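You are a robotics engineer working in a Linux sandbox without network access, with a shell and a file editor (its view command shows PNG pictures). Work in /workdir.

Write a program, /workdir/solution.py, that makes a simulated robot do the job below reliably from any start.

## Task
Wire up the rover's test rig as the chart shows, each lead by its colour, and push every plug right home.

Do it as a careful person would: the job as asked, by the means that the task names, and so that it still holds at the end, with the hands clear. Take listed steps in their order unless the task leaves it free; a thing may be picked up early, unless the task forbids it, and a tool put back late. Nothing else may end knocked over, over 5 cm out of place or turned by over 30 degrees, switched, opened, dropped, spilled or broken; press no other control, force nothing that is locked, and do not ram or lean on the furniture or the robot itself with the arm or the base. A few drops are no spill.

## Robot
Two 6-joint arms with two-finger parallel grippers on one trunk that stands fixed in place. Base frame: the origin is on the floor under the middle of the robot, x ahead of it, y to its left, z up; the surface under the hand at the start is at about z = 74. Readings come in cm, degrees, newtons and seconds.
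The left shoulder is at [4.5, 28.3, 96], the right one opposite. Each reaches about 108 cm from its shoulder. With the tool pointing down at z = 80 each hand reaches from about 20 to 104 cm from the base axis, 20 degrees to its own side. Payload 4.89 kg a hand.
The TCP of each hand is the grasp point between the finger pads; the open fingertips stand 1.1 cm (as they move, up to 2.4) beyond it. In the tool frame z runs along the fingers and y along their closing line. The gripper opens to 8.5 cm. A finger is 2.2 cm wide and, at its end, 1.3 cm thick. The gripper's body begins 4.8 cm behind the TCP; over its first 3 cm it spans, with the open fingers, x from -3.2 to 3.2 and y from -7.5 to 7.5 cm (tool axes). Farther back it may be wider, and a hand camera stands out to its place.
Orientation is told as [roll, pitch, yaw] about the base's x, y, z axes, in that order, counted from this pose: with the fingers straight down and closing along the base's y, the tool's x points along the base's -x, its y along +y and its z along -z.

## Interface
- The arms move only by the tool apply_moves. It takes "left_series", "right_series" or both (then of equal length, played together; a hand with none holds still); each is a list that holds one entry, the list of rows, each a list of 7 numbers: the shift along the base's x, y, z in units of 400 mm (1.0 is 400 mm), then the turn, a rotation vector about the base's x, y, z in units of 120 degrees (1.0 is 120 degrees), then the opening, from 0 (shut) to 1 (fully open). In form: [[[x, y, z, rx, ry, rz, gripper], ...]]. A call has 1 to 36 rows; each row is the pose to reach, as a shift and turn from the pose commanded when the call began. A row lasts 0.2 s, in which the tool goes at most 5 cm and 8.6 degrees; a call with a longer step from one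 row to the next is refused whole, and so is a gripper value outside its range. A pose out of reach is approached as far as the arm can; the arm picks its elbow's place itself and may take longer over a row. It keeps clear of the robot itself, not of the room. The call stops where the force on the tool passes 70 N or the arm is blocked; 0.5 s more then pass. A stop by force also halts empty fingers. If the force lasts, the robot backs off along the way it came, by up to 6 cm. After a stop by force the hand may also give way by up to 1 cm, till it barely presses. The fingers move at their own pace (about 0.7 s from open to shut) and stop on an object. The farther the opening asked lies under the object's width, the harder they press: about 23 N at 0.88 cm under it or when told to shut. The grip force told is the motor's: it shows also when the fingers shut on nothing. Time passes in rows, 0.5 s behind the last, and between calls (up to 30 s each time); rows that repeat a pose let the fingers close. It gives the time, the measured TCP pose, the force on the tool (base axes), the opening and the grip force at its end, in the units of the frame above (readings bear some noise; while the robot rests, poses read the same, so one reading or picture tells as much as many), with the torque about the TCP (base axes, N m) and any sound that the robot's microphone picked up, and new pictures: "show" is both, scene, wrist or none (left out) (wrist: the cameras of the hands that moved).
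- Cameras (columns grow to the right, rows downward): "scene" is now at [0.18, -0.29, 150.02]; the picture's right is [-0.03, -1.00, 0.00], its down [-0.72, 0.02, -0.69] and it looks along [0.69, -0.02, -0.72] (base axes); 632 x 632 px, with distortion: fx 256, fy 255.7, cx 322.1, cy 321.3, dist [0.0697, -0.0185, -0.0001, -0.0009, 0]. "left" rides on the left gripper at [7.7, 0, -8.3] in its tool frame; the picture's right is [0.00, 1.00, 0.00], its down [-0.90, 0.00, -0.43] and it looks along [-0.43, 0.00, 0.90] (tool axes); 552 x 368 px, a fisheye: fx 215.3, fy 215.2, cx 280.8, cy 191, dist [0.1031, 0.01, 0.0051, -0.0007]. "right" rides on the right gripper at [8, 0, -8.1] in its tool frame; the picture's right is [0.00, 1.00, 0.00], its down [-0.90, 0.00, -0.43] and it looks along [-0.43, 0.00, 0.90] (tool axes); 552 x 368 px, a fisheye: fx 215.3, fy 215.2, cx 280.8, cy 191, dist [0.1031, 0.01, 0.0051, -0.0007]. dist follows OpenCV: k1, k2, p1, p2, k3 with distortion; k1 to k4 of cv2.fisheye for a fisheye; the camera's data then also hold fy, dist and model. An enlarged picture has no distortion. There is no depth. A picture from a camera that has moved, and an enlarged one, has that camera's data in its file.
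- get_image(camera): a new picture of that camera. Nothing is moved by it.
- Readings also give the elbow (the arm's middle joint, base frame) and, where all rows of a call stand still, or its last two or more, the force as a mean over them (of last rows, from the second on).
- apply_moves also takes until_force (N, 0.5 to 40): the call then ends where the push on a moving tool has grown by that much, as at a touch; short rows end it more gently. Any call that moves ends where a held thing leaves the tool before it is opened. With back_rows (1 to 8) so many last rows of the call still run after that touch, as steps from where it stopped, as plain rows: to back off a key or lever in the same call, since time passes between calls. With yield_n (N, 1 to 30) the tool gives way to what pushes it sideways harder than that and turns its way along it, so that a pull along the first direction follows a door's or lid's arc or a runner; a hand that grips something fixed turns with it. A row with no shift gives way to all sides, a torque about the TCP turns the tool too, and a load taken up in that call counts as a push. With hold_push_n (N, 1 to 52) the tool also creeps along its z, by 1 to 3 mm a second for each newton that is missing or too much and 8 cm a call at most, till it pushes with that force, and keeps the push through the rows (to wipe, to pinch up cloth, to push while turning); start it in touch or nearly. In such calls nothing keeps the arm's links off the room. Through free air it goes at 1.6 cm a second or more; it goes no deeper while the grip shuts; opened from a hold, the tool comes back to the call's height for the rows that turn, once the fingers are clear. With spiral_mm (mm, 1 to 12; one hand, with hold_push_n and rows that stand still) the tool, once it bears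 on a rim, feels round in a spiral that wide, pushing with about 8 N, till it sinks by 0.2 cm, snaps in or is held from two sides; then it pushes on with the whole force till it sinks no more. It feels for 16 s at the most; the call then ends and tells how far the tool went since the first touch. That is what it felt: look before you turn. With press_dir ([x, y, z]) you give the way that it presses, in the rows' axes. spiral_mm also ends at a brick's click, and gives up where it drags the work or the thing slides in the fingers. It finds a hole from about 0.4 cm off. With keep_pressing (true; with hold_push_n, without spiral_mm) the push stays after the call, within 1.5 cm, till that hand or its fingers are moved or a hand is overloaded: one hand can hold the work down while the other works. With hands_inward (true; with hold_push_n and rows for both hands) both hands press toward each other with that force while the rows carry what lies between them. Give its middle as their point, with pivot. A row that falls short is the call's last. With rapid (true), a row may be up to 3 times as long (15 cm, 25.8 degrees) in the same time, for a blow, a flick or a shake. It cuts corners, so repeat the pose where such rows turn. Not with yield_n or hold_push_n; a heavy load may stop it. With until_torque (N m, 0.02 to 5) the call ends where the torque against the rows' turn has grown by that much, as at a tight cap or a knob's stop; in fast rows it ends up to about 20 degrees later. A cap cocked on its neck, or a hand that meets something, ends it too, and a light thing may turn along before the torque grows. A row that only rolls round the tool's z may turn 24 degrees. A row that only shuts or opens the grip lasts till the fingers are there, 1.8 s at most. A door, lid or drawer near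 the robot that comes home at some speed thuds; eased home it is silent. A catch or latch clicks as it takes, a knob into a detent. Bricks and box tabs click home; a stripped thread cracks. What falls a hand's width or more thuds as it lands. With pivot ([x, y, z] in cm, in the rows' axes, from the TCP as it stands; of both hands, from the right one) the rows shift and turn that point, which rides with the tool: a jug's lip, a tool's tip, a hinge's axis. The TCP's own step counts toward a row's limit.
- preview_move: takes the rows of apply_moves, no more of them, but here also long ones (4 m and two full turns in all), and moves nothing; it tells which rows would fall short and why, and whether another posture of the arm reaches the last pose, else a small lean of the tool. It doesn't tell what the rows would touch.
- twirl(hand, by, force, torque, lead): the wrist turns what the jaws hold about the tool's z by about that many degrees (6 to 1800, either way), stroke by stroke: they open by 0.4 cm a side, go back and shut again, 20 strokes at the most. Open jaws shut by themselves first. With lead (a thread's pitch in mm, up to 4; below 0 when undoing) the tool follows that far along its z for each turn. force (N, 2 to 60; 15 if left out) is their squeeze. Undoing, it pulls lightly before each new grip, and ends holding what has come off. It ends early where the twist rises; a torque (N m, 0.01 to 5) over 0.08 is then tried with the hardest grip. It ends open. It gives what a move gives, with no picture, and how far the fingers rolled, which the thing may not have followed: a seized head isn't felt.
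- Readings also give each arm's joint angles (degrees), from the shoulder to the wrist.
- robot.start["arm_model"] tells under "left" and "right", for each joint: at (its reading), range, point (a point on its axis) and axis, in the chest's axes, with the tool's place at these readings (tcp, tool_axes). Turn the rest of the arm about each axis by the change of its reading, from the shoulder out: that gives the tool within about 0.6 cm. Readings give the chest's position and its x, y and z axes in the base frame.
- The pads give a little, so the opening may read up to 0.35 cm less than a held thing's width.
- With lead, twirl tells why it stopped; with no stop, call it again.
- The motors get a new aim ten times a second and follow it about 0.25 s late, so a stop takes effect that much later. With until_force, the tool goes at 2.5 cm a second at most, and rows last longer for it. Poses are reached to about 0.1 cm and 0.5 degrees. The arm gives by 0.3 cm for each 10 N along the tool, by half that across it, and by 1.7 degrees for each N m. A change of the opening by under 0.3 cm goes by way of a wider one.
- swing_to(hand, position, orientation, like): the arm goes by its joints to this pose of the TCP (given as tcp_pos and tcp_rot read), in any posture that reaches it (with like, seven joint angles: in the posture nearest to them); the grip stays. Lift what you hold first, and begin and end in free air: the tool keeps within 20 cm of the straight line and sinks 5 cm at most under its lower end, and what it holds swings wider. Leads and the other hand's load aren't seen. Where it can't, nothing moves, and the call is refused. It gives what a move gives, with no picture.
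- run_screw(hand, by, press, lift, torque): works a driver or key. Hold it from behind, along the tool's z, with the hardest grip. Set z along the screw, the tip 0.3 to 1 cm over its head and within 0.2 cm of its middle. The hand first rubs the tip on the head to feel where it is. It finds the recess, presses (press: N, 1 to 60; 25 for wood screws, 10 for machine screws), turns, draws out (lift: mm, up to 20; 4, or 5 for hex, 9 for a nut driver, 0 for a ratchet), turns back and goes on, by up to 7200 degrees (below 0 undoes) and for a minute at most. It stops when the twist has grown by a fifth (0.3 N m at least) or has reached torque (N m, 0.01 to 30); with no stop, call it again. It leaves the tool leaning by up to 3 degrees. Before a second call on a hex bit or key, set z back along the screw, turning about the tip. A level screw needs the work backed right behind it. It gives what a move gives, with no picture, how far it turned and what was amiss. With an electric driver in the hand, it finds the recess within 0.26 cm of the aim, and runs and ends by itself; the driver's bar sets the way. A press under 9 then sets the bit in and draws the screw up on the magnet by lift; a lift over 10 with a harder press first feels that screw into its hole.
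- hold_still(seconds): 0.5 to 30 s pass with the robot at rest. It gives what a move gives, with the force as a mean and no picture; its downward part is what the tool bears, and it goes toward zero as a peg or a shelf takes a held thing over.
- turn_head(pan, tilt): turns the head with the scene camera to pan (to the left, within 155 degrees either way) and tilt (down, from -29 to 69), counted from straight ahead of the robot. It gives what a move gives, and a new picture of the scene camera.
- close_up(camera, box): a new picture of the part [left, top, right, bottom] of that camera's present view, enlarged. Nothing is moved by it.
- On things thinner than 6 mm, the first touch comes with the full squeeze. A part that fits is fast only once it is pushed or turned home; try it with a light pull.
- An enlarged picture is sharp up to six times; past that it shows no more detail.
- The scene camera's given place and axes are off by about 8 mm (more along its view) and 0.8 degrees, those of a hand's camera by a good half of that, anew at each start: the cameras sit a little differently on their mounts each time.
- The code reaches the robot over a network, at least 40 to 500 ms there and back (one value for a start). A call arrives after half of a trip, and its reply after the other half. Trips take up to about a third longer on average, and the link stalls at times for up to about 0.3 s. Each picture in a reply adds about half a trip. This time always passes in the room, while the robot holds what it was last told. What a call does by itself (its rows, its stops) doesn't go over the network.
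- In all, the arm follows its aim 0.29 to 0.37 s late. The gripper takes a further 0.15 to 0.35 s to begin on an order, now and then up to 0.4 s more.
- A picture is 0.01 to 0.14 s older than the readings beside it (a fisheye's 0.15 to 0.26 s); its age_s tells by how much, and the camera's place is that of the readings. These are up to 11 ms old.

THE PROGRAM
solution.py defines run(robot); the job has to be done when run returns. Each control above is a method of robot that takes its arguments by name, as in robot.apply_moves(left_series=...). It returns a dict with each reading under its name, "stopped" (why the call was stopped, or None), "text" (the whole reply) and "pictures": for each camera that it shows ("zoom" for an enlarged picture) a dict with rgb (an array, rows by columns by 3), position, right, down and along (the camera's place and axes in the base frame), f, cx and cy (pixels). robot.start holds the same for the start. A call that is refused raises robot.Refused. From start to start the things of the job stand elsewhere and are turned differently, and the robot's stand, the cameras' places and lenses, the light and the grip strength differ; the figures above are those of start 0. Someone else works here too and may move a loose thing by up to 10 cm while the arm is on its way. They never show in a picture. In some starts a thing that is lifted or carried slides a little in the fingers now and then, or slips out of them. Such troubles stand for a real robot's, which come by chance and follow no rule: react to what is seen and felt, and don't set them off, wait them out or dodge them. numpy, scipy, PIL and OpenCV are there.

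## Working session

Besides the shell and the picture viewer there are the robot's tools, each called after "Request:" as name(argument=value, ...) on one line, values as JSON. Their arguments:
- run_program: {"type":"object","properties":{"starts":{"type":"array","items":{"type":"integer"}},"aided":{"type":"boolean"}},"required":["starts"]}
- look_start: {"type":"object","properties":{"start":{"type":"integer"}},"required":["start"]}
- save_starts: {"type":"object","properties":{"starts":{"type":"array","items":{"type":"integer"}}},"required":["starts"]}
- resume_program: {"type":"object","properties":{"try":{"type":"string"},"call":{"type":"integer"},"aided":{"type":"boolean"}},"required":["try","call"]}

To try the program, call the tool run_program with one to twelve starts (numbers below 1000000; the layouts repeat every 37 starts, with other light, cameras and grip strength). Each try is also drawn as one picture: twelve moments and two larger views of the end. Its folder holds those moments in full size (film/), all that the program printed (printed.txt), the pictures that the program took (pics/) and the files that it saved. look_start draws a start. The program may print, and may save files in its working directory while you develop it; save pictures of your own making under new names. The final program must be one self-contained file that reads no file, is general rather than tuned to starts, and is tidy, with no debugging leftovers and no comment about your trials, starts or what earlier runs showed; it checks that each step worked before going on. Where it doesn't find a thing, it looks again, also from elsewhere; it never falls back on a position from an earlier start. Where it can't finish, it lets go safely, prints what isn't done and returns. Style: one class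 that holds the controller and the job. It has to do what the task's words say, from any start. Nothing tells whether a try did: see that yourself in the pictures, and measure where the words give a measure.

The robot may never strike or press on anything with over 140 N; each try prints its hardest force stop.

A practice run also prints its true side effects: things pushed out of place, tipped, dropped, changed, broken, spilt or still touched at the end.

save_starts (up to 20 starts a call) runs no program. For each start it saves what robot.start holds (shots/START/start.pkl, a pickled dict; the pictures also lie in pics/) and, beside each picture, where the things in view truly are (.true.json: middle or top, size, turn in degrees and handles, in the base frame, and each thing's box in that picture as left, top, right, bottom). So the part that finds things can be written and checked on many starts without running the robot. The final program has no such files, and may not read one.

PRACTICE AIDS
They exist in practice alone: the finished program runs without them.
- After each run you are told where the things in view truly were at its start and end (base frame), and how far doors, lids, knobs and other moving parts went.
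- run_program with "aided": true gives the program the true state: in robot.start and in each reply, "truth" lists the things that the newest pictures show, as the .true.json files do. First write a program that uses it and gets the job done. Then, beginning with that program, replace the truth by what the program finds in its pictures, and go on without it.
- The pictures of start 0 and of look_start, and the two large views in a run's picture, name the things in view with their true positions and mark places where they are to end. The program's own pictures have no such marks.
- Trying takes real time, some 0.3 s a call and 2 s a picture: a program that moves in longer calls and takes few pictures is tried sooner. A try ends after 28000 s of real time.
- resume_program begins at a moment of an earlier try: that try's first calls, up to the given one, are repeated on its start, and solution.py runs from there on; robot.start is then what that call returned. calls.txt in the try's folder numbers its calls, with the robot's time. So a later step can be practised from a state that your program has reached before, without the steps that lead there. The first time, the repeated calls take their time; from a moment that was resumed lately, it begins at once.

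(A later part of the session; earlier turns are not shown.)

```bash
cd /workdir/dev; cat head.py; cat job.py
```

```text
from itertools import combinations, permutations

import cv2
import numpy as np
from scipy.ndimage import percentile_filter
from scipy.optimize import least_squares
from scipy.spatial.transform import Rotation

# Lengths are in cm, angles in degrees, forces in N. The work is planned in the rig's frame: its origin lies on the
# table under the controller's middle socket, x points into the rig's face, y to the left and z up.
TABLE_Z = 74.0
SOCKET_Z = 2.9
SOCKETS = {'GPS unit': 22.5, 'CAMERA unit': 14.5, 'GPS': 7.6, 'CAM': 3.8, 'RADIO': 0.0, 'DRIVE': -3.8, 'POWER': -7.6,
           'RADIO unit': -14.5, 'DRIVER unit': -22.5, '12 V unit': -30.5}
CHART = {'white': ('GPS unit', 'GPS'), 'blue': ('CAMERA unit', 'CAM'), 'yellow': ('RADIO', 'RADIO unit'),
         'green': ('DRIVE', 'DRIVER unit'), 'red': ('POWER', '12 V unit')}
LEAD = {socket: colour for colour, pair in CHART.items() for socket in pair}
PARTNER = {one: other for pair in CHART.values() for one, other in (pair, pair[::-1])}
PAINT = {'red': (0, 18, 0.49), 'yellow': (52, 16, 0.57), 'green': (136, 35, 0.4), 'blue': (223, 20, 0.44)}
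MOUTH = {'white': (1.3, 0.55), 'blue': (1.3, 0.55), 'yellow': (1.3, 0.9), 'green': (1.3, 0.9), 'red': (0.68, 0.68)}
TIP = {'white': 0.9, 'blue': 0.9, 'yellow': 1.3, 'green': 1.3, 'red': 1.0}
BODY = np.array([1.5, 0.9, 0.65])  # half the size of a plug's body
REACH = 90.3  # of a wrist from its arm's first axis, with the hand low over the table
WRIST = 24.2  # from the TCP back to the wrist
OPEN = 2.6  # the opening that goes round a plug and fits between two seated ones
GRIPS = [(along, across, twist) for along in (-0.12, -0.5, -0.9)  # where, on a plug, and how turned the fingers may be
         for across, twist in ((0, 0), (0.2, 0), (-0.2, 0), (0, 10), (0, -10))]
SIDE = {'left': 1, 'right': -1}
AHEAD, LEFT, UP = np.eye(3)
DOWNWARD = np.diag([-1.0, 1.0, -1.0])
CORNERS = np.array([[x, y, z] for x in (-1, 1) for y in (-1, 1) for z in (-1, 1)], float)


def turn(roll=0.0, pitch=0.0, yaw=0.0):
    return Rotation.from_euler('xyz', [roll, pitch, yaw], degrees=True).as_matrix()


def ramp(value, low, high):
    return np.clip((value - low) / (high - low), 0, 1)


def points(x, y, z):
    return np.stack(np.broadcast_arrays(x, y, z), -1).astype(float)


def mouth(socket):
    return np.array([0.0, SOCKETS[socket], SOCKET_Z])


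def seat(socket):
    """Where the middle of a plug's body is when the plug is home."""
    return mouth(socket) - BODY[0] * AHEAD


def tool_axes(yaw=0.0, lean=0.0):
    """A hand's axes with the fingers down, turned by a yaw and with their tips leaning ahead."""
    return turn(pitch=-lean, yaw=yaw) @ DOWNWARD


def tips_at(place, axes, height):
    """Where the TCP is when the fingers point through a place and their tips are so high above the table."""
    tcp = height - 2.38 * axes[2, 2] + 1.1 * abs(axes[2, 0])
    return place + axes[:, 2] * (tcp - place[2]) / axes[2, 2]


def heading(axes):
    return np.degrees(np.arctan2(-axes[0, 1], axes[1, 1]))


def facing(yaw, most=150):
    """The yaw of a hand that grasps a thing lying at this yaw: from behind, unless it would have to turn too far."""
    return yaw if abs(yaw) <= most else yaw - np.copysign(180, yaw)


def project(view, places):
    """The pixels at which points appear in a view."""
    local = (np.asarray(places, float) - view['position']) @ view['axes'].T
    depth = np.maximum(local[..., 2], 1e-3)
    x, y = local[..., 0] / depth, local[..., 1] / depth
    k = view.get('dist')
    if k is not None:
        r = np.hypot(x, y) + 1e-9
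        if view.get('model') == 'fisheye':
            a = np.arctan(r)
            gain = a * (1 + k[0] * a**2 + k[1] * a**4 + k[2] * a**6 + k[3] * a**8) / r
        else:
            r = np.minimum(r, 2.0)
            gain = 1 + k[0] * r**2 + k[1] * r**4 + k[4] * r**6
        x, y = x * gain, y * gain
    return np.stack([x * view['f'] + view['cx'], y * view.get('fy', view['f']) + view['cy']], -1)


def sample(image, pixels):
    pixels = np.asarray(pixels, np.float32)
    return cv2.remap(image, pixels[..., 0], pixels[..., 1], cv2.INTER_LINEAR, borderMode=cv2.BORDER_REPLICATE)


def inside(view, pixels, margin=0):
    size = np.array(view['rgb'].shape[1::-1])
    return ((pixels >= margin) & (pixels <= size - 1 - margin)).all(-1)


def remount(view, error):
    """The view with its camera shifted and turned in its own axes."""
    return dict(view, position=view['position'] + error[:3] @ view['axes'],
                axes=Rotation.from_rotvec(error[3:], degrees=True).as_matrix() @ view['axes'])


def from_rig(view, rig):
    """A base-frame view told in the frame of a rig at (x, y, z, yaw)."""
    axes = turn(yaw=rig[3])
    return dict(view, position=(view['position'] - rig[:3]) @ axes, axes=view['axes'] @ axes)


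def peak(score):
    """Row and column of a map's highest value, to a fraction of a cell; None if it lies on the rim."""
    i, j = np.unravel_index(np.argmax(score), score.shape)
    if not (0 < i < score.shape[0] - 1 and 0 < j < score.shape[1] - 1):
        return None
    lines = np.array([score[i - 1:i + 2, j], score[i, j - 1:j + 2]])
    return [i, j] + 0.5 * (lines[:, 0] - lines[:, 2]) / np.minimum(lines @ [1, -2, 1], -1e-9)


class Wiring:
    """Plugs each lead of the test rig into the two sockets that the chart gives for its colour."""

    def __init__(self, robot):
        self.robot = robot
        self.state = dict(robot.start)
        self.grip = {hand: 1.0 for hand in SIDE}
        self.heard = ''
        self.rig = np.zeros(4)
        self.mount = {camera: np.zeros(6) for camera in ('left', 'right', 'scene')}
        self.lens = {camera: self.as_view(picture) for camera, picture in robot.start['pictures'].items()}
        self.eye = {}
        for hand in SIDE:
            place, axes = self.pose(hand)
            self.eye[hand] = ((self.lens[hand]['position'] - place) @ axes, self.lens[hand]['axes'] @ axes)
        self.sightings = []
        self.grey = {}
        self.table = None
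        self.plugs = {}
        self.seated = set()
        self.failures = dict.fromkeys(SOCKETS, 0)
        self.misses = dict.fromkeys(SOCKETS, 0)
        self.drawn = dict.fromkeys(SOCKETS, 0)

    # Moving

    def in_rig(self, place):
        return (np.asarray(place, float) - self.rig[:3]) @ turn(yaw=self.rig[3])

    def pose(self, hand):
        axes = turn(yaw=-self.rig[3]) @ turn(*self.state[hand + '_tcp_rot']) @ DOWNWARD
        return self.in_rig(self.state[hand + '_tcp_pos']), axes

    def gap(self, hand):
        return self.state[hand + '_finger_gap']

    def force(self, hand):
        return np.array(self.state[hand + '_contact_force']) @ turn(yaw=self.rig[3])

    def reach_left(self, hand, place, axes):
        """By how many cm a hand could reach beyond this pose, or by how many degrees turn beyond it."""
        axis = np.add(self.robot.start['arm_model'][hand]['point'][0], self.robot.start['chest position'])
        x, y, _ = np.transpose(place - WRIST * axes[:, 2] - self.in_rig(axis))
        return np.minimum(REACH - np.hypot(x, y), 160 - abs(heading(axes) - np.degrees(np.arctan2(y, x))))

    def choose_hand(self, *poses):
        """The hand and the least lean that reach all these (place, yaw) pairs, or None."""
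        for lean in (0, 7, 14):
            spare = {hand: min(self.reach_left(hand, place, tool_axes(yaw, lean)) for place, yaw in poses)
                     for hand in SIDE}
            if max(spare.values()) > 0:
                return max(spare, key=spare.get), lean
        return None

    def play(self, hand, rows, **options):
        """Play rows of shift, turn and opening; tell whether they ran to their end."""
        to_base = turn(yaw=self.rig[3])
        for first in range(0, len(rows), 36):
            part = np.array(rows[first:first + 36], float)
            before = np.array(rows[first - 1], float) if first else np.zeros(7)
            spin = Rotation.from_rotvec(part[:, 3:6], degrees=True) * Rotation.from_rotvec(-before[3:6], degrees=True)
            part[:, :3] = (part[:, :3] - before[:3]) @ to_base.T / 40
            part[:, 3:6] = spin.as_rotvec(degrees=True) @ to_base.T / 120
            reply = self.robot.apply_moves(**{hand + '_series': [part.tolist()]}, **options)
            self.state.update(reply)
            self.heard += ''.join(line for line in reply['text'].split('\n') if line.startswith('heard'))
            if reply['stopped']:
                return False
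        return True

    def move(self, hand, *path, axes=None, gap=None, step=3.0, rest=0, **options):
        """Go through the points of a path in straight lines, turning to the given axes on its longest leg."""
        place, now = self.pose(hand)
        if gap is not None:
            self.grip[hand] = gap / 8.5
        spin = np.zeros(3) if axes is None else Rotation.from_matrix(axes @ now.T).as_rotvec(degrees=True)
        corners = np.array([place, *(path or [place])], float) - place
        legs = np.diff(corners, axis=0)
        turning = int(np.argmax(np.linalg.norm(legs * [1, 1, 0.01], axis=1)))
        rows = []
        for k, leg in enumerate(legs):
            count = np.ceil(max(1, np.linalg.norm(leg) / step, np.linalg.norm(spin) / 7 * (k == turning)))
            rows += [[*(corners[k] + share * leg), *(spin * np.clip(k - turning + share, 0, 1)), self.grip[hand]]
                     for share in np.arange(1, count + 1) / count]
        return self.play(hand, rows + rows[-1:] * rest, **options)

    def shift(self, hand, by, **options):
        return self.move(hand, self.pose(hand)[0] + by, **options)

    def settle(self, hand, place, axes):
        """Take out what a move has left undone; tell whether the hand is there."""
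        for _ in range(3):
            now, now_axes = self.pose(hand)
            miss = np.linalg.norm(place - now)
            if miss > 1.5 or (miss < 0.04 and Rotation.from_matrix(axes @ now_axes.T).magnitude() < 0.008):
                break
            self.move(hand, place, axes=axes, step=0.5, rest=1)
        return np.linalg.norm(place - self.pose(hand)[0]) < 0.2

    def travel(self, hand, place, axes, height=10.0, **options):
        """Go to a pose, keeping at least so high over the table on the way."""
        if abs(heading(axes) - heading(self.pose(hand)[1])) > 170:
            self.move(hand, axes=tool_axes())
        ends = [end + (height - end[2]) * UP for end in (self.pose(hand)[0], place) if end[2] < height - 0.1]
        return self.move(hand, *ends, place, axes=axes, **options)

    def park(self, hand):
        place = self.in_rig([52.0, 46.0 * SIDE[hand], TABLE_Z + 26])
        if np.linalg.norm(place - self.pose(hand)[0]) > 2:
            self.travel(hand, place, tool_axes(), height=14, step=4.5)

    def take_hand(self, hand):
        """Leave the space over the table to one hand."""
        for other in SIDE:
            if other != hand:
                self.park(other)

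    # Looking

    @staticmethod
    def as_view(picture):
        u, _, v = np.linalg.svd(np.array([picture['right'], picture['down'], picture['along']], float))
        return dict(picture, axes=u @ v, position=np.array(picture['position'], float))

    def close_up(self, camera, places):
        """An enlarged picture that holds the given points, in the base frame and with the camera's given pose."""
        lens = from_rig(self.lens[camera], self.rig)
        if camera in SIDE:
            (place, axes), (offset, own) = self.pose(camera), self.eye[camera]
            lens.update(position=place + axes @ offset, axes=own @ axes.T)
        pixels = project(remount(lens, self.mount[camera]), places)
        size = np.array(lens['rgb'].shape[1::-1])
        low = np.clip(pixels.min(0), 0, size - 30)
        high = np.clip(pixels.max(0), low + 30, size)
        reply = self.robot.close_up(camera=camera, box=[int(edge) for edge in (*low, *high)])
        return self.as_view(reply['pictures']['zoom'])

    def look(self, camera, places):
        return from_rig(remount(self.close_up(camera, places), self.mount[camera]), self.rig)

    def look_at_grip(self, hand):
        place, axes = self.pose(hand)
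        return self.look(hand, place + np.array([[-4.2, 0, -1], [3.2, 0, 2.3], [0, 2.4, 2], [0, -2.4, 2]]) @ axes.T)

    # Finding the rig

    def find_rig(self):
        """Find the rig, then measure it together with the way each camera sits on its mount."""
        for pan in (None, 0, 25, -25):
            if pan is not None:
                self.lens['scene'] = self.as_view(self.robot.turn_head(pan=pan, tilt=45)['pictures']['scene'])
            rig = spot_rig(self.as_view(self.robot.get_image(camera='scene')['pictures']['scene']))
            if rig is not None:
                self.rig, self.mount, self.sightings = rig, dict.fromkeys(self.mount, np.zeros(6)), []
                if all(self.calibrate(hand) for hand in SIDE) and len({s for *_, seen in self.sightings for s in seen}) > 7:
                    self.sight('scene', [mouth('GPS unit') + 4 * LEFT, mouth('12 V unit') - 4 * LEFT], 3.6, 0.08)
                    return True
        return False

    def calibrate(self, hand):
        side, seen = SIDE[hand], 0
        offset, own = self.eye[hand]
        for along, roll, pitch, yaw, away in ((2, 0, -30, 0, 22), (2, 0, -20, -30, 19), (2, 22, -15, 0, 19),
                                              (8, 0, -38, 0, 18), (12, 0, -5, 0, 18), (18, -22, -20, 25, 20)):
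            axes = turn(roll * side, pitch, yaw * side) @ DOWNWARD
            right, down, ahead = own @ axes.T
            target = np.array([0, along * side, SOCKET_Z])
            self.travel(hand, target - away * ahead - axes @ offset, axes, height=8, rest=2)
            seen += self.sight(hand, target + 0.55 * away * np.array([right, -right, down, -down]), 1.2 if seen else 3.2)
        self.park(hand)
        return seen >= 4

    def sight(self, camera, places, reach, least=0.25):
        """Find sockets in a new picture, and fit the rig's pose and the cameras' mounts to all that were seen."""
        picture = self.close_up(camera, places)
        found = find_sockets(from_rig(remount(picture, self.mount[camera]), self.rig), reach, least)
        if len(found) < (4 if reach > 1.5 else 2):
            return False
        sightings = self.sightings + [(camera, picture, found)]
        split = lambda x: dict(zip(self.mount, x[4:].reshape(-1, 6)))

        def misfit(x):
            errors = [project(from_rig(remount(view, split(x)[name]), x[:4]), [*map(mouth, seen)]) - [*seen.values()]
                      for name, view, seen in sightings]
            return np.r_[np.concatenate(errors).ravel(), 0.5 * x[4:], 0.3 * (x[2] - TABLE_Z)]

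        rough = least_squares(misfit, np.concatenate([self.rig, *self.mount.values()])).x
        fitted = least_squares(misfit, rough, loss='cauchy', f_scale=0.7).x
        if abs(split(fitted)[camera] / [1, 1, 2, 1, 1, 1]).max() > (2 if camera in SIDE else 3.5):
< truncated lines 313-551 >
...hand, place, tool_axes(facing(yaw, 100), lean)) > 0
            if reached and cost < 5 and slack(place, yaw, 1.4, solids) > 0.2:
                choices.append((cost, k, place, yaw))
        _, k, place, yaw = min(choices, default=(None,) * 4)
        if choices and self.pinch(hand, place, tool_axes(facing(yaw, 100), lean), 0.06, gap=1.1):
            if self.gap(hand) > 0.1:
                self.pull(hand, socket, yaw, np.clip(plug['place'][0] + 11.5 + 0.1 * k, 4.5, 9))
            self.drop_cable(hand)

    def drop_cable(self, hand):
        """Let go of a pinched cable, opening wide just over the lying plugs, as a bent cable jams in a narrow gap."""
        self.shift(hand, (3.9 - self.pose(hand)[0][2]) * UP, gap=1.4, step=0.4, until_force=3)
        self.let_go(hand, gap=5)

    def reel_in(self, socket):
        """Draw a lead's end that has gone over the table's near edge back towards its socket."""
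        self.drawn[socket] += 1
        place, yaw = outgoing_strand(self.table, LEAD[socket])
        hand, lean = self.choose_hand((place, yaw)) or (None, 0)
        if hand:
            self.take_hand(hand)
            self.travel(hand, place + 9 * UP, tool_axes(yaw, lean), gap=1.4, step=4.5, rest=2)
            if self.pinch(hand, place, tool_axes(yaw, lean), 0.06, gap=1.4):
                root = SOCKETS[PARTNER[socket]]
                goal = points(-12, root + np.copysign(17, SOCKETS[socket] - root), 6)
                self.move(hand, self.pose(hand)[0] + 3.5 * UP, goal, step=0.4, until_force=8)
                self.drop_cable(hand)

    def pull(self, hand, socket, yaw, length):
        """Pull a pinched cable that lies at this yaw backward, and aside to where its plug has room."""
        place, solids = self.plugs[socket]['place'], self.solids(socket)
        homeward = np.sign(SOCKETS[socket] - place[1])
        aside = max(np.arange(-4, 4.1, 0.5) * homeward,
                    key=lambda by: min(slack(place + by * LEFT, 0, OPEN, solids), 1) - 0.1 * abs(by) + 0.03 * by * homeward)
        here, axes = self.pose(hand)
        swing = -np.clip(yaw / 2, -25, 25)
        start, back = here + UP + aside * LEFT, -length * turn(yaw=np.clip(yaw, -90, 90) + swing)[:, 0]
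        self.move(hand, here + UP, start + 0.4 * back, start + back, axes=turn(yaw=swing) @ axes, step=0.4, until_force=4)

    def brush(self, hand, lean, socket, plan):
        """Come down beside the cables that run over a plug, and push them aside with the backs of the opening fingers."""
        plug, height = self.plugs[socket], 2 * BODY[2] + 0.17
        middle, yaw, _ = self.best_grip(socket)
        entry = plug['place'] + turn(yaw=plug['yaw']) @ way_in(plan, plug, self.solids(socket))
        self.move(hand, gap=0)
        if not self.lower(hand, entry, tool_axes(yaw, lean), height, 0):
            return False
        self.move(hand, tips_at(middle, tool_axes(yaw, lean), height), gap=0, step=0.15, until_force=4)
        self.move(hand, gap=OPEN)
        self.refine(hand, plug, self.look_at_grip(hand), [0.5, 0.4, 0, 0, 0, 8])
        middle, yaw, _ = self.best_grip(socket)
        self.settle(hand, tips_at(middle, tool_axes(yaw, lean), height), tool_axes(yaw, lean))
        return True

    def grasp(self, hand, lean, socket):
        """Take a loose plug by its body, and give how it sits in the fingers. If that fails, free it for later."""
        plan, seen = self.hover(hand, lean, socket)
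        plug = self.plugs[socket]
        self.misses[socket] += 1
        if not seen or self.hemmed_in(socket) or self.misses[socket] > 2:
            if seen or self.misses[socket] > 1:
                self.misses[socket] = 0
                self.tow(hand, lean, socket)
            return None
        tangled = np.max(list(cables_at(plan, plug).values())) > 0.3
        if tangled and not self.brush(hand, lean, socket, plan):
            return None
        middle, yaw, _ = self.best_grip(socket)
        if not self.pinch(hand, middle, tool_axes(yaw, lean), 0.48 if tangled else 0.14):
            return None
        place, axes = self.pose(hand)
        held = ((plug['place'] - place) @ axes * [1, 0, 1], tool_axes(0, lean).T)
        if 1.05 < self.gap(hand) <= 1.55:
            self.topple(hand, lean, socket)
            return None
        if self.holds(hand) and facing(plug['yaw']) == plug['yaw']:
            view = self.look_at_grip(hand)
            held = self.refit(hand, plug['colour'], held, view)
            if tangled:
                plan = plan_view(view, plug['place'][:2] - 6, plug['place'][:2] + 6, 0.06)
                held = held if max(lengths[0] for lengths in cables_at(plan, plug).values()) < 0.8 else None
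        if not held or not self.holds(hand):
            self.let_go(hand)
            return None
        if tangled:
            back = place + 0.3 * UP - 2.5 * turn(yaw=plug['yaw'])[:, 0]
            self.move(hand, place + 0.3 * UP, back, step=0.4, until_force=3)
        self.misses[socket] = 0
        return held

    def draw_back(self, socket):
        """Tow a loose plug away from the rig."""
        self.drawn[socket] += 1
        hand, lean = self.choose_hand((self.plugs[socket]['place'], facing(self.plugs[socket]['yaw']))) or (None, 0)
        if hand and self.hover(hand, lean, socket)[1]:
            self.tow(hand, lean, socket)

    def fetch(self, socket):
        """Take a loose plug to its socket, or to a better place if it can't go there at once. Tell if it is home."""
        lying = (self.plugs[socket]['place'], facing(self.plugs[socket]['yaw']))
        direct = self.choose_hand(lying, (seat(socket), 0))
        hand, lean = direct or self.choose_hand(lying) or (None, 0)
        held = hand and self.grasp(hand, lean, socket)
        if held:
            plug, axes = self.plugs[socket], self.pose(hand)[1]
            if abs(plug['yaw']) > 120 and PARTNER[socket] in self.seated:
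                # Slack ahead of the plug would get in front of the sockets, so the lead is drawn out straight first.
                self.travel(hand, points(-38, SOCKETS[PARTNER[socket]], 6.7), axes, height=6.7, step=0.5, until_force=3)
            yaw = 0 if facing(plug['yaw']) == plug['yaw'] else np.copysign(55, plug['yaw'])
            if yaw or not direct or not self.insert(hand, socket, held):
                self.lay_down(hand, self.free_spot(socket, yaw, hand, lean), turn(yaw=yaw - plug['yaw']) @ axes)
        return socket in self.seated

    # Plugging in

    def refit(self, hand, colour, held, view):
        """How the plug sits in the fingers now, given how it sat before: its place and axes in the tool's frame."""
        place, axes = self.pose(hand)
        expected = (place + axes @ held[0], axes @ held[1])
        fit = fit_plug(view, colour, self.grey[hand], *expected, [0.2, 0.15, 0, 0, 0, 0])
        slid = fit_plug(view, colour, self.grey[hand], *expected, [0.5, 0.12, 0.6, 0, 22, 0])
        if slid['fit'] > fit['fit'] + 0.08 or abs(fit['change'][0]) > 0.3:
            fit = slid
        return ((fit['place'] - place) @ axes, axes.T @ fit['axes']) if fit['fit'] > 0.45 else None

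    def insert(self, hand, socket, held):
        """Carry the held plug to its socket and push it home. If that fails, the plug stays clear of the socket."""
        colour, target = LEAD[socket], mouth(socket)
        before = lambda gap: target - (BODY[0] + TIP[colour] + gap) * AHEAD - held[1].T @ held[0]
        if not self.travel(hand, before(1.6), held[1].T, height=6.7, step=0.5, until_force=6):
            return False
        for attempt in range(4):
            self.settle(hand, before(1.6), held[1].T)
            view = self.look_at_grip(hand)
            held = self.holds(hand) and self.refit(hand, colour, held, view)
            if not held or not -0.15 < held[1][2, 0] < 0.5:
                return False
            seen = find_socket(view, socket, 0.45)
            if seen is not None:
                target = mouth(socket) + (seen - mouth(socket)) * [0, 1, 0.5]
            gap = 0.4 if attempt else 0.3
            self.move(hand, before(gap), axes=held[1].T, step=0.5, until_force=8)
            if not self.settle(hand, before(gap), held[1].T):
                return False
            self.heard = ''
            if attempt:
                ahead = turn(yaw=self.rig[3]) @ AHEAD
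                self.move(hand, rest=2, hold_push_n=17, spiral_mm=5, press_dir=ahead.tolist())
            else:
                self.move(hand, before(-TIP[colour] - 0.5), step=0.15, until_force=16)
            place, axes = self.pose(hand)
            depth = (place + axes @ (held[0] + held[1][:, 0] * (BODY[0] + TIP[colour])))[0]
            if ('snap' in self.heard or depth > 0.55) and self.press_home(hand):
                self.let_go(hand)
                self.seated.add(socket)
                self.failures[socket] = 0
                return True
            self.shift(hand, -1.8 * AHEAD, step=0.3)
            self.move(hand, before(1.6), axes=held[1].T, step=0.5)
        return False

    def press(self, hand, push):
        """Push the held plug against its stop with this force, and take the load off it again."""
        self.shift(hand, 1.5 * AHEAD, step=0.1, until_force=max(4, push + min(self.force(hand)[0], 0)))
        for _ in range(2):
            if np.linalg.norm(self.force(hand)) > 2.5:
                self.shift(hand, self.force(hand) * [0.015, 0.015, 0.025], rest=1)

    def press_home(self, hand):
        """Press the held plug harder till it snaps in, and once more after that. Tell if it snapped."""
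        for push in (20, 26, 32):
            snapped = 'snap' in self.heard
            self.press(hand, push)
            if snapped:
                break
        return 'snap' in self.heard

    def inspect(self, socket):
        """Look at the plug in a socket. Gives its pose and how that differs from home, or None if it has come out."""
        hand, _ = self.choose_hand((seat(socket), 0))
        self.take_hand(hand)
        self.travel(hand, seat(socket) + [-2.5, 0, 6.5], tool_axes(0, 28), height=11, gap=OPEN, step=4.5, rest=2)
        view = self.look(hand, seat(socket) + points([2.5, -6, 0, 0], [0, 0, 3.5, -3.5], 0))
        fit = fit_plug(view, LEAD[socket], self.grey[hand], seat(socket), np.eye(3),
                       [0.4, 0.12, 0.05, 0, 6, 5], pivot=BODY[0])
        return fit if fit['fit'] > 0.4 else None

    def is_home(self, socket):
        fit = self.inspect(socket)
        if not fit:
            self.seated.discard(socket)
        return fit and fit['change'][0] > -0.19 and (abs(fit['change'][4:]) < [6.3, 2.5]).all()

    def push_again(self, socket, anew):
        """Push the plug in a socket against its stop. If it had come loose, or if so asked, plug it in anew."""
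        fit = self.inspect(socket)
        hand, lean = self.choose_hand((seat(socket), 0))
        if fit and self.pinch(hand, (fit['place'] + seat(socket)) / 2, tool_axes(0, lean), fit['place'][2] - 0.5):
            before = self.pose(hand)[0]
            self.press(hand, 22)
            place, axes = self.pose(hand)
            if not anew and (place - before)[0] < 0.25:
                self.let_go(hand)
            elif self.pull_out(hand, socket) and not self.insert(hand, socket, ((seat(socket) - place) @ axes, axes.T)):
                self.lay_down(hand, self.free_spot(socket, 0, hand, lean), tool_axes(0, lean))

    def pull_out(self, hand, socket):
        """Draw the held plug out of its socket and tell if it came. If it doesn't, leave it there pushed home."""
        if self.shift(hand, -3 * AHEAD, step=0.2, until_force=30):
            self.seated.discard(socket)
            return True
        self.press(hand, 24)
        self.let_go(hand)
        return False

    def unplug(self, socket):
        """Take a plug out of its socket again and lay it down."""
        hand, lean = self.choose_hand((seat(socket), 0))
        self.take_hand(hand)
        self.travel(hand, seat(socket) + 7 * UP, tool_axes(0, lean), gap=OPEN, step=4.5, rest=2)
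        if self.pinch(hand, seat(socket), tool_axes(0, lean), SOCKET_Z - 0.5) and self.pull_out(hand, socket):
            self.lay_down(hand, self.free_spot(socket, 0, hand, lean), tool_axes(0, lean))

    def in_the_way(self, socket):
        """Another plug that has to make way because this socket's plug can't be got past it, or None."""
        tries, hemmed = self.failures[socket], self.hemmed_in(socket)
        away = {name: distance(plug, self.plugs[socket]) for name, plug in self.plugs.items() if name != socket}
        for name in sorted(away, key=away.get):
            if name in self.seated and away[name] < 7 and tries % 6 >= (3 if hemmed else 5):
                return name
            if name not in self.seated and away[name] < 3.6 and hemmed and tries % 2:
                return name
        return None

    # The job

    def secure(self):
        """Push every plug once more, as work beside it may have eased it out, and look at each. Tell if none came out."""
        doubtful = plugged = [socket for socket in SOCKETS if socket in self.seated]
        for _ in range(3):
            for socket in doubtful:
                self.push_again(socket, anew=doubtful is not plugged)
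            doubtful = [socket for socket in plugged if socket in self.seated and not self.is_home(socket)]
            if not doubtful or not self.seated.issuperset(plugged):
                return self.seated.issuperset(plugged)
        self.seated.difference_update(doubtful)
        return True

    def wire(self):
        for _ in range(70):
            self.survey()
            socket = self.next_socket()
            if self.strayed():
                self.reel_in(self.strayed())
            elif socket is None:
                if self.secure():
                    return
            elif self.endangered(socket):
                self.draw_back(self.endangered(socket))
            elif self.in_the_way(socket):
                other = self.in_the_way(socket)
                (self.unplug if other in self.seated else self.draw_back)(other)
                self.failures[socket] += 1
            elif not self.fetch(socket):
                self.failures[socket] += 1

    def do_job(self):
        try:
            self.take_hand(None)
            if self.find_rig():
                self.wire()
            else:
                print('The rig was not found.')
        except self.robot.Refused as refusal:
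            print('A move was refused:', refusal)
        for hand in SIDE:
            if self.grip[hand] == 0:
                self.shift(hand, (2.6 - self.pose(hand)[0][2]) * UP, step=0.4, until_force=3)
                self.let_go(hand)
            self.park(hand)
        missing = [f'{LEAD[socket]} lead in {socket}' for socket in SOCKETS if socket not in self.seated]
        print('Not done: ' + ', '.join(missing) if missing else 'All ten plugs are home.')


def run(robot):
    Wiring(robot).do_job()
```

```bash
cd /workdir/dev; sed -n 188,435p job.py
```

```text
        rough = least_squares(misfit, np.concatenate([self.rig, *self.mount.values()])).x
        fitted = least_squares(misfit, rough, loss='cauchy', f_scale=0.7).x
        if abs(split(fitted)[camera] / [1, 1, 2, 1, 1, 1]).max() > (2 if camera in SIDE else 3.5):
            return False
        self.rig, self.mount, self.sightings = fitted[:4], split(fitted), sightings
        return True

    # Finding the plugs

    def survey(self):
        """Map the table from the head, with both hands out of the way, and tell each empty socket its plug."""
        self.take_hand(None)
        view = self.look('scene', points([0, 0, -26, -26], [34, -42, 34, -42], 0))
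        self.table = plan_view(view, (-33, -48), (0, 40), 0.125)
        self.grey = self.grey or dict.fromkeys(SIDE, self.table['grey'])
        last_seen = [dict(self.plugs[socket], score=0) for socket in self.loose() if self.plugs[socket]['place'][2] < 1]
        self.plugs = {}
        for colour in CHART:
            found = find_plugs(self.table, colour, self.seated)
            if sum(plug['score'] > 0.6 for plug in found) > len(self.empty(colour)):
                self.seated -= {socket for socket in CHART[colour] if socket in self.seated and not self.inspect(socket)}
            if len(found) < len(self.empty(colour)):
                found += self.search(colour) + [plug for plug in last_seen if plug['colour'] == colour]
                found.sort(key=lambda plug: -plug['score'])
                found = found[:1] + [plug for plug in found if distance(plug, found[0]) > 1.5]
            self.pair_up(colour, found)

    def search(self, colour):
        """Look for a lead's loose plugs with the hands, from over each part of the table."""
        found = []
        for along in (22, 6, -12, -30):
            middle = np.array([-13.0, along, 0])
            hand, lean = self.choose_hand((middle, 0)) or (None, 0)
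            if hand:
                self.take_hand(hand)
                self.travel(hand, middle + [5, 0, 22], tool_axes(0, lean), gap=8.5, step=4.5, rest=2)
                view = self.look(hand, put(zone((-15, 13), (-15, 15), 0, 2), middle, 0))
                plan = plan_view(view, middle[:2] - [20, 16], middle[:2] + [13, 16], 0.1)
                found += find_plugs(plan, colour, self.seated)
        return found

    def empty(self, colour):
        return [socket for socket in CHART[colour] if socket not in self.seated]

    def loose(self):
        return [socket for socket in self.plugs if socket not in self.seated]

    def pair_up(self, colour, found):
        """Share a lead's loose plugs out among its empty sockets, so that it doesn't cross itself."""
        self.plugs.update({socket: dict(colour=colour, place=seat(socket), yaw=0.0)
                           for socket in CHART[colour] if socket in self.seated})
        sockets = self.empty(colour)
        found = sorted(found[:len(sockets)], key=lambda plug: -plug['place'][1])
        if len(found) == 1:
            sockets.sort(key=lambda socket: abs(SOCKETS[socket] - found[0]['place'][1]))
        self.plugs.update(zip(sockets, found))

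    # Planning. A cable that is laid over a loose plug, or a plug close beside it, keeps the fingers from it.

    def solids(self, socket):
        """Points of all plugs but this socket's, with the stiff ends of the seated ones' cables."""
        body, tail = zone((-1.5, 1.5), (-0.9, 0.9), 0, 0.3), lambda length: zone((-length, 2.3), (-0.3, 0.3), 0, 0.3)
        shapes = [put(np.vstack([body, tail(3.7 if name in self.seated else 2.4)]), plug['place'], plug['yaw'])
                  for name, plug in self.plugs.items() if name != socket]
        return np.vstack([np.empty((0, 3)), *shapes])

    def best_grip(self, socket):
        """The place and yaw at which the fingers have most room round a loose plug, and the room they have."""
        plug, solids, offers = self.plugs[socket], self.solids(socket), []
        for along, across, twist in GRIPS:
            place, yaw = plug['place'] + turn(yaw=plug['yaw']) @ [along, across, 0], facing(plug['yaw']) + twist
            room = slack(place, yaw, OPEN, solids)
            offers.append((min(room, 0.3) + 0.2 * along - 0.4 * abs(across) - 0.012 * abs(twist), place, yaw, room))
        return max(offers, key=lambda offer: offer[0])[1:]

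    def hemmed_in(self, socket):
        return self.best_grip(socket)[2] < -0.1

    def harm(self, first, later):
        """What speaks against plugging in the lead of one colour before that of another."""
        own, others = ([self.plugs[name] for name in self.loose() if LEAD[name] == colour] for colour in (first, later))
        cost = sum(crowding(socket, plug) + 0.5 * covering(socket, plug) for socket in self.empty(first) for plug in others)
        for plug in own:
            cost += 0.6 * ramp(cables_at(self.table, plug)[later][0], 0.2, 0.7)
            cost += 0.3 * sum(distance(plug, other) < 3.2 for other in others)
        return cost + 0.2 * min(self.failures[socket] for socket in CHART[first]) + 2 - len(own)

    def risk_to_partner(self, socket):
        """How likely a lead's other end is to be hemmed in once this end is plugged in."""
        if PARTNER[socket] not in self.loose():
            return 0
        plug, other = self.plugs[socket], self.plugs[PARTNER[socket]]
        push = (SOCKETS[socket] - plug['place'][1]) * np.sign(other['place'][1] - plug['place'][1])
        return (sum(crowding(name, other) for name in self.seated | {socket}) + 0.5 * ramp(other['place'][0], -7, -4)
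                + 0.08 * max(push, 0))

    def next_socket(self):
        """The socket to fill next, or None. A lead that is begun or troublesome is finished before any other."""
        hopeful = [socket for socket in self.loose() if self.failures[socket] < 12]
        begun = [socket for socket in hopeful if PARTNER[socket] in self.seated or self.failures[socket] > 3]
        if begun or not hopeful:
            return max(begun, key=self.failures.get, default=None)
        colours = [colour for colour in CHART if set(CHART[colour]).intersection(hopeful)]
        harms = {pair: self.harm(*pair) for pair in permutations(colours, 2)}
        order = min(permutations(colours), key=lambda order: sum(harms[pair] for pair in combinations(order, 2)))
        return min((socket for socket in hopeful if LEAD[socket] == order[0]),
                   key=lambda name: self.risk_to_partner(name) + 0.3 * self.hemmed_in(name) + 0.1 * self.failures[name])

    def endangered(self, socket):
        """A loose plug near the rig that should be drawn back before this socket is filled, or None."""
        for name in sorted(self.loose(), key=lambda name: -self.plugs[name]['place'][0]):
            plug = self.plugs[name]
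            risk = (self.risk_to_partner(socket) if name == PARTNER[socket]
                    else sum(crowding(empty, plug) for empty in self.empty(LEAD[socket])))
            if name != socket and plug['place'][0] > -8 and risk > 0.3 and self.drawn[name] < 3:
                return name
        return None

    def strayed(self):
        """An empty socket whose lead runs from its other socket off the table's near side, or None."""
        for socket in map(PARTNER.get, sorted(self.seated)):
            unseen = socket not in self.seated and self.plugs.get(socket, {}).get('score', 0) < 0.6
            if unseen and self.drawn[socket] < 6 and outgoing_strand(self.table, LEAD[socket]):
                return socket
        return None

    def free_spot(self, socket, yaw, hand, lean):
        """A clear place on the table for this socket's plug, within this hand's reach and one's for the socket."""
        plug = self.plugs[socket]
        spots = zone((-20, -9), (-40, 32), BODY[2], 1.0)
        clutter = np.max(list(around(self.table, plug, 'tint').values()), axis=0)
        room = zone((-2.5, 3.0), (-3.2, 3.2), 0.4, 0.2) @ turn(yaw=yaw).T
        cost = 12 * read(self.table, clutter, spots[:, None] * [1, 1, 0] + room).mean(1)
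        cost += 0.04 * np.linalg.norm(spots - plug['place'], axis=1) + 0.02 * np.linalg.norm(spots - seat(socket), axis=1)
        cost += 10 * (self.reach_left(hand, spots, tool_axes(yaw, lean)) < 0)
        cost += 2 * np.array([self.choose_hand((spot, yaw), (seat(socket), 0)) is None for spot in spots])
        if PARTNER[socket] in self.plugs:
            apart = spots - self.plugs[PARTNER[socket]]['place']
            cost += 0.5 * np.maximum(np.linalg.norm(apart, axis=1) - 26, 0)
            cost += ramp(apart[:, 1] * np.sign(SOCKETS[socket] - SOCKETS[PARTNER[socket]]), 5, 0)
        return spots[np.argmin(cost)]

    # Handling a plug

    def overlook(self, hand, lean, place, yaw, height):
        """A hand's view of the table at and behind a place, from so high over it, and the plan view of that."""
        self.take_hand(hand)
        self.travel(hand, place + height * UP, tool_axes(yaw, lean), height=9, gap=OPEN, step=4.5, rest=2)
        view = self.look(hand, put(height * points([0.47, -1.53, 0, 0], [0, 0, 0.88, -0.88], 0), place, yaw))
        plan = plan_view(view, place[:2] - 1.65 * height, place[:2] + 1.65 * height, 0.007 * height)
        self.grey[hand] = plan['grey']
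        return view, plan

    def hover(self, hand, lean, socket):
        """Look at a loose plug from close above and note how it lies now. Gives the plan view and if it shows the plug."""
        for _ in range(3):
            plug = self.plugs[socket]
            yaw = facing(plug['yaw'])
            view, plan = self.overlook(hand, lean, plug['place'], yaw, 8.5)
            found = min(find_plugs(plan, plug['colour'], self.seated), key=lambda one: distance(one, plug), default=None)
            if found is None or distance(found, plug) > 4:
                return plan, self.refine(hand, plug, view, [0.4, 0.4, 0, 0, 0, 6])
            self.plugs[socket] = found
            if distance(found, plug) < 1.2 and abs(facing(found['yaw']) - yaw) < 20:
                self.refine(hand, found, view, [0.2, 0.2, 0, 0, 0, 4])
                return plan, True
        return plan, False

    def refine(self, hand, plug, view, spread):
        """Measure a lying plug's place and yaw on its outline, seen from behind. Tell whether the view shows that."""
        if facing(plug['yaw']) != plug['yaw']:
            return False
        fit = fit_plug(view, plug['colour'], self.grey[hand], plug['place'], turn(yaw=plug['yaw']), spread)
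        if fit['fit'] > 0.48:
            plug.update(place=fit['place'], yaw=plug['yaw'] + fit['change'][5])
        return fit['fit'] > 0.48

    def lower(self, hand, place, axes, clearance, gap):
        """Bring the fingertips down over a point till they are so high above the table. Tell whether they got there."""
        goal = tips_at(place, axes, clearance)
        if self.pose(hand)[0][2] > goal[2] + 2:
            above = goal + 2.8 * UP
            if self.travel(hand, above, axes, height=min(self.pose(hand)[0][2], 9), gap=gap, step=0.5, until_force=8):
                self.settle(hand, above, axes)
        if np.linalg.norm((self.pose(hand)[0] - goal)[:2]) < 0.5 and np.linalg.norm(self.force(hand)) < 6:
            self.move(hand, goal, axes=axes, gap=gap, step=0.4, until_force=4)
        if np.linalg.norm(self.pose(hand)[0] - goal) > 0.45:
            self.let_go(hand, gap)
            return False
        return True

    def pinch(self, hand, place, axes, clearance, gap=OPEN):
        """Shut the fingers round a point, with their tips so high above the table."""
        return self.lower(hand, place, axes, clearance, gap) and self.move(hand, gap=0)

    def holds(self, hand):
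        return 1.55 < self.gap(hand) < 2.05

    def let_go(self, hand, gap=OPEN):
        """Open the fingers and lift them clear, giving way to a cable that hangs on them till it drops off."""
        self.move(hand, gap=gap)
        for _ in range(5):
            risen = self.shift(hand, (18 - self.pose(hand)[0][2]) * UP, step=0.5, rest=2, until_force=3)
            place, pull = self.pose(hand)[0], self.force(hand) * [1, 1, 0]
            if np.linalg.norm(pull) > 2 or (not risen and place[2] > 7):
                pull += AHEAD * (place[0] < -7)
                self.shift(hand, 2 * pull / max(np.linalg.norm(pull), 1), step=0.4, until_force=3)
            elif risen:
                break

    def lay_down(self, hand, place, axes):
        """Carry the held plug over a place, lower it till it touches the table and let go."""
        if self.holds(hand):
            self.travel(hand, place * [1, 1, 0] + 6.5 * UP, axes, height=6.5, step=0.5, until_force=6)
            self.shift(hand, (tips_at(place, axes, 0.15) - self.pose(hand)[0]) * UP, step=0.3, until_force=3)
        self.let_go(hand)

    def topple(self, hand, lean, socket):
        """Lay a plug that was grasped on its edge down flat, each time the other way, as its cable may twist it back."""
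        spot = self.free_spot(socket, 0, hand, lean)
        self.travel(hand, spot + 6 * UP, tool_axes(0, lean), height=6.5, step=0.5, until_force=6)
        self.move(hand, axes=turn(roll=46 * (-1)**self.failures[socket]) @ tool_axes(0, lean))
        self.shift(hand, -6 * UP, step=0.4, until_force=3)
        self.shift(hand, 0.5 * UP)
        self.move(hand, gap=2.4)
        self.shift(hand, 4 * UP - 5 * self.pose(hand)[1][:, 2])

    def tow(self, hand, lean, socket):
        """Draw a plug by its own cable away from the rig and the other plugs. Each new try takes hold farther from it."""
        plug, solids = self.plugs[socket], self.solids(socket)
        behind = put(points(-5, 0, 0), plug['place'], facing(plug['yaw']))
        _, plan = self.overlook(hand, lean, behind, facing(plug['yaw']), 12.5)
        own, others = plan['tint'][plug['colour']], foreign(plan, plug['colour'])
        fingers = zone((-1.2, 1.2), (-1.9, 1.9), 0)
        flanks, between = fingers[abs(fingers[:, 1]) > 0.6], fingers[abs(fingers[:, 1]) < 0.8]
        choices = []
        for k, (place, yaw) in list(enumerate(trace_cable(plan, plug)))[3:]:
            on = lambda image, shape: read(plan, image, put(shape + place[2] * UP, place, yaw)).mean()
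            cost = (10 * on(others, between) + 14 * max(on(others, fingers + lift * UP) for lift in (0, 2.5))
                    + 5 * on(own, flanks) + 2 * (1 - on(own, zone((-1, 1), (0, 0), 0)))
                    + 0.04 * abs(k - 14 * (self.failures[socket] % 3)))
            reached = self.reach_left(hand, place, tool_axes(facing(yaw, 100), lean)) > 0
            if reached and cost < 5 and slack(place, yaw, 1.4, solids) > 0.2:
                choices.append((cost, k, place, yaw))
        _, k, place, yaw = min(choices, default=(None,) * 4)
        if choices and self.pinch(hand, place, tool_axes(facing(yaw, 100), lean), 0.06, gap=1.1):
            if self.gap(hand) > 0.1:
                self.pull(hand, socket, yaw, np.clip(plug['place'][0] + 11.5 + 0.1 * k, 4.5, 9))
```

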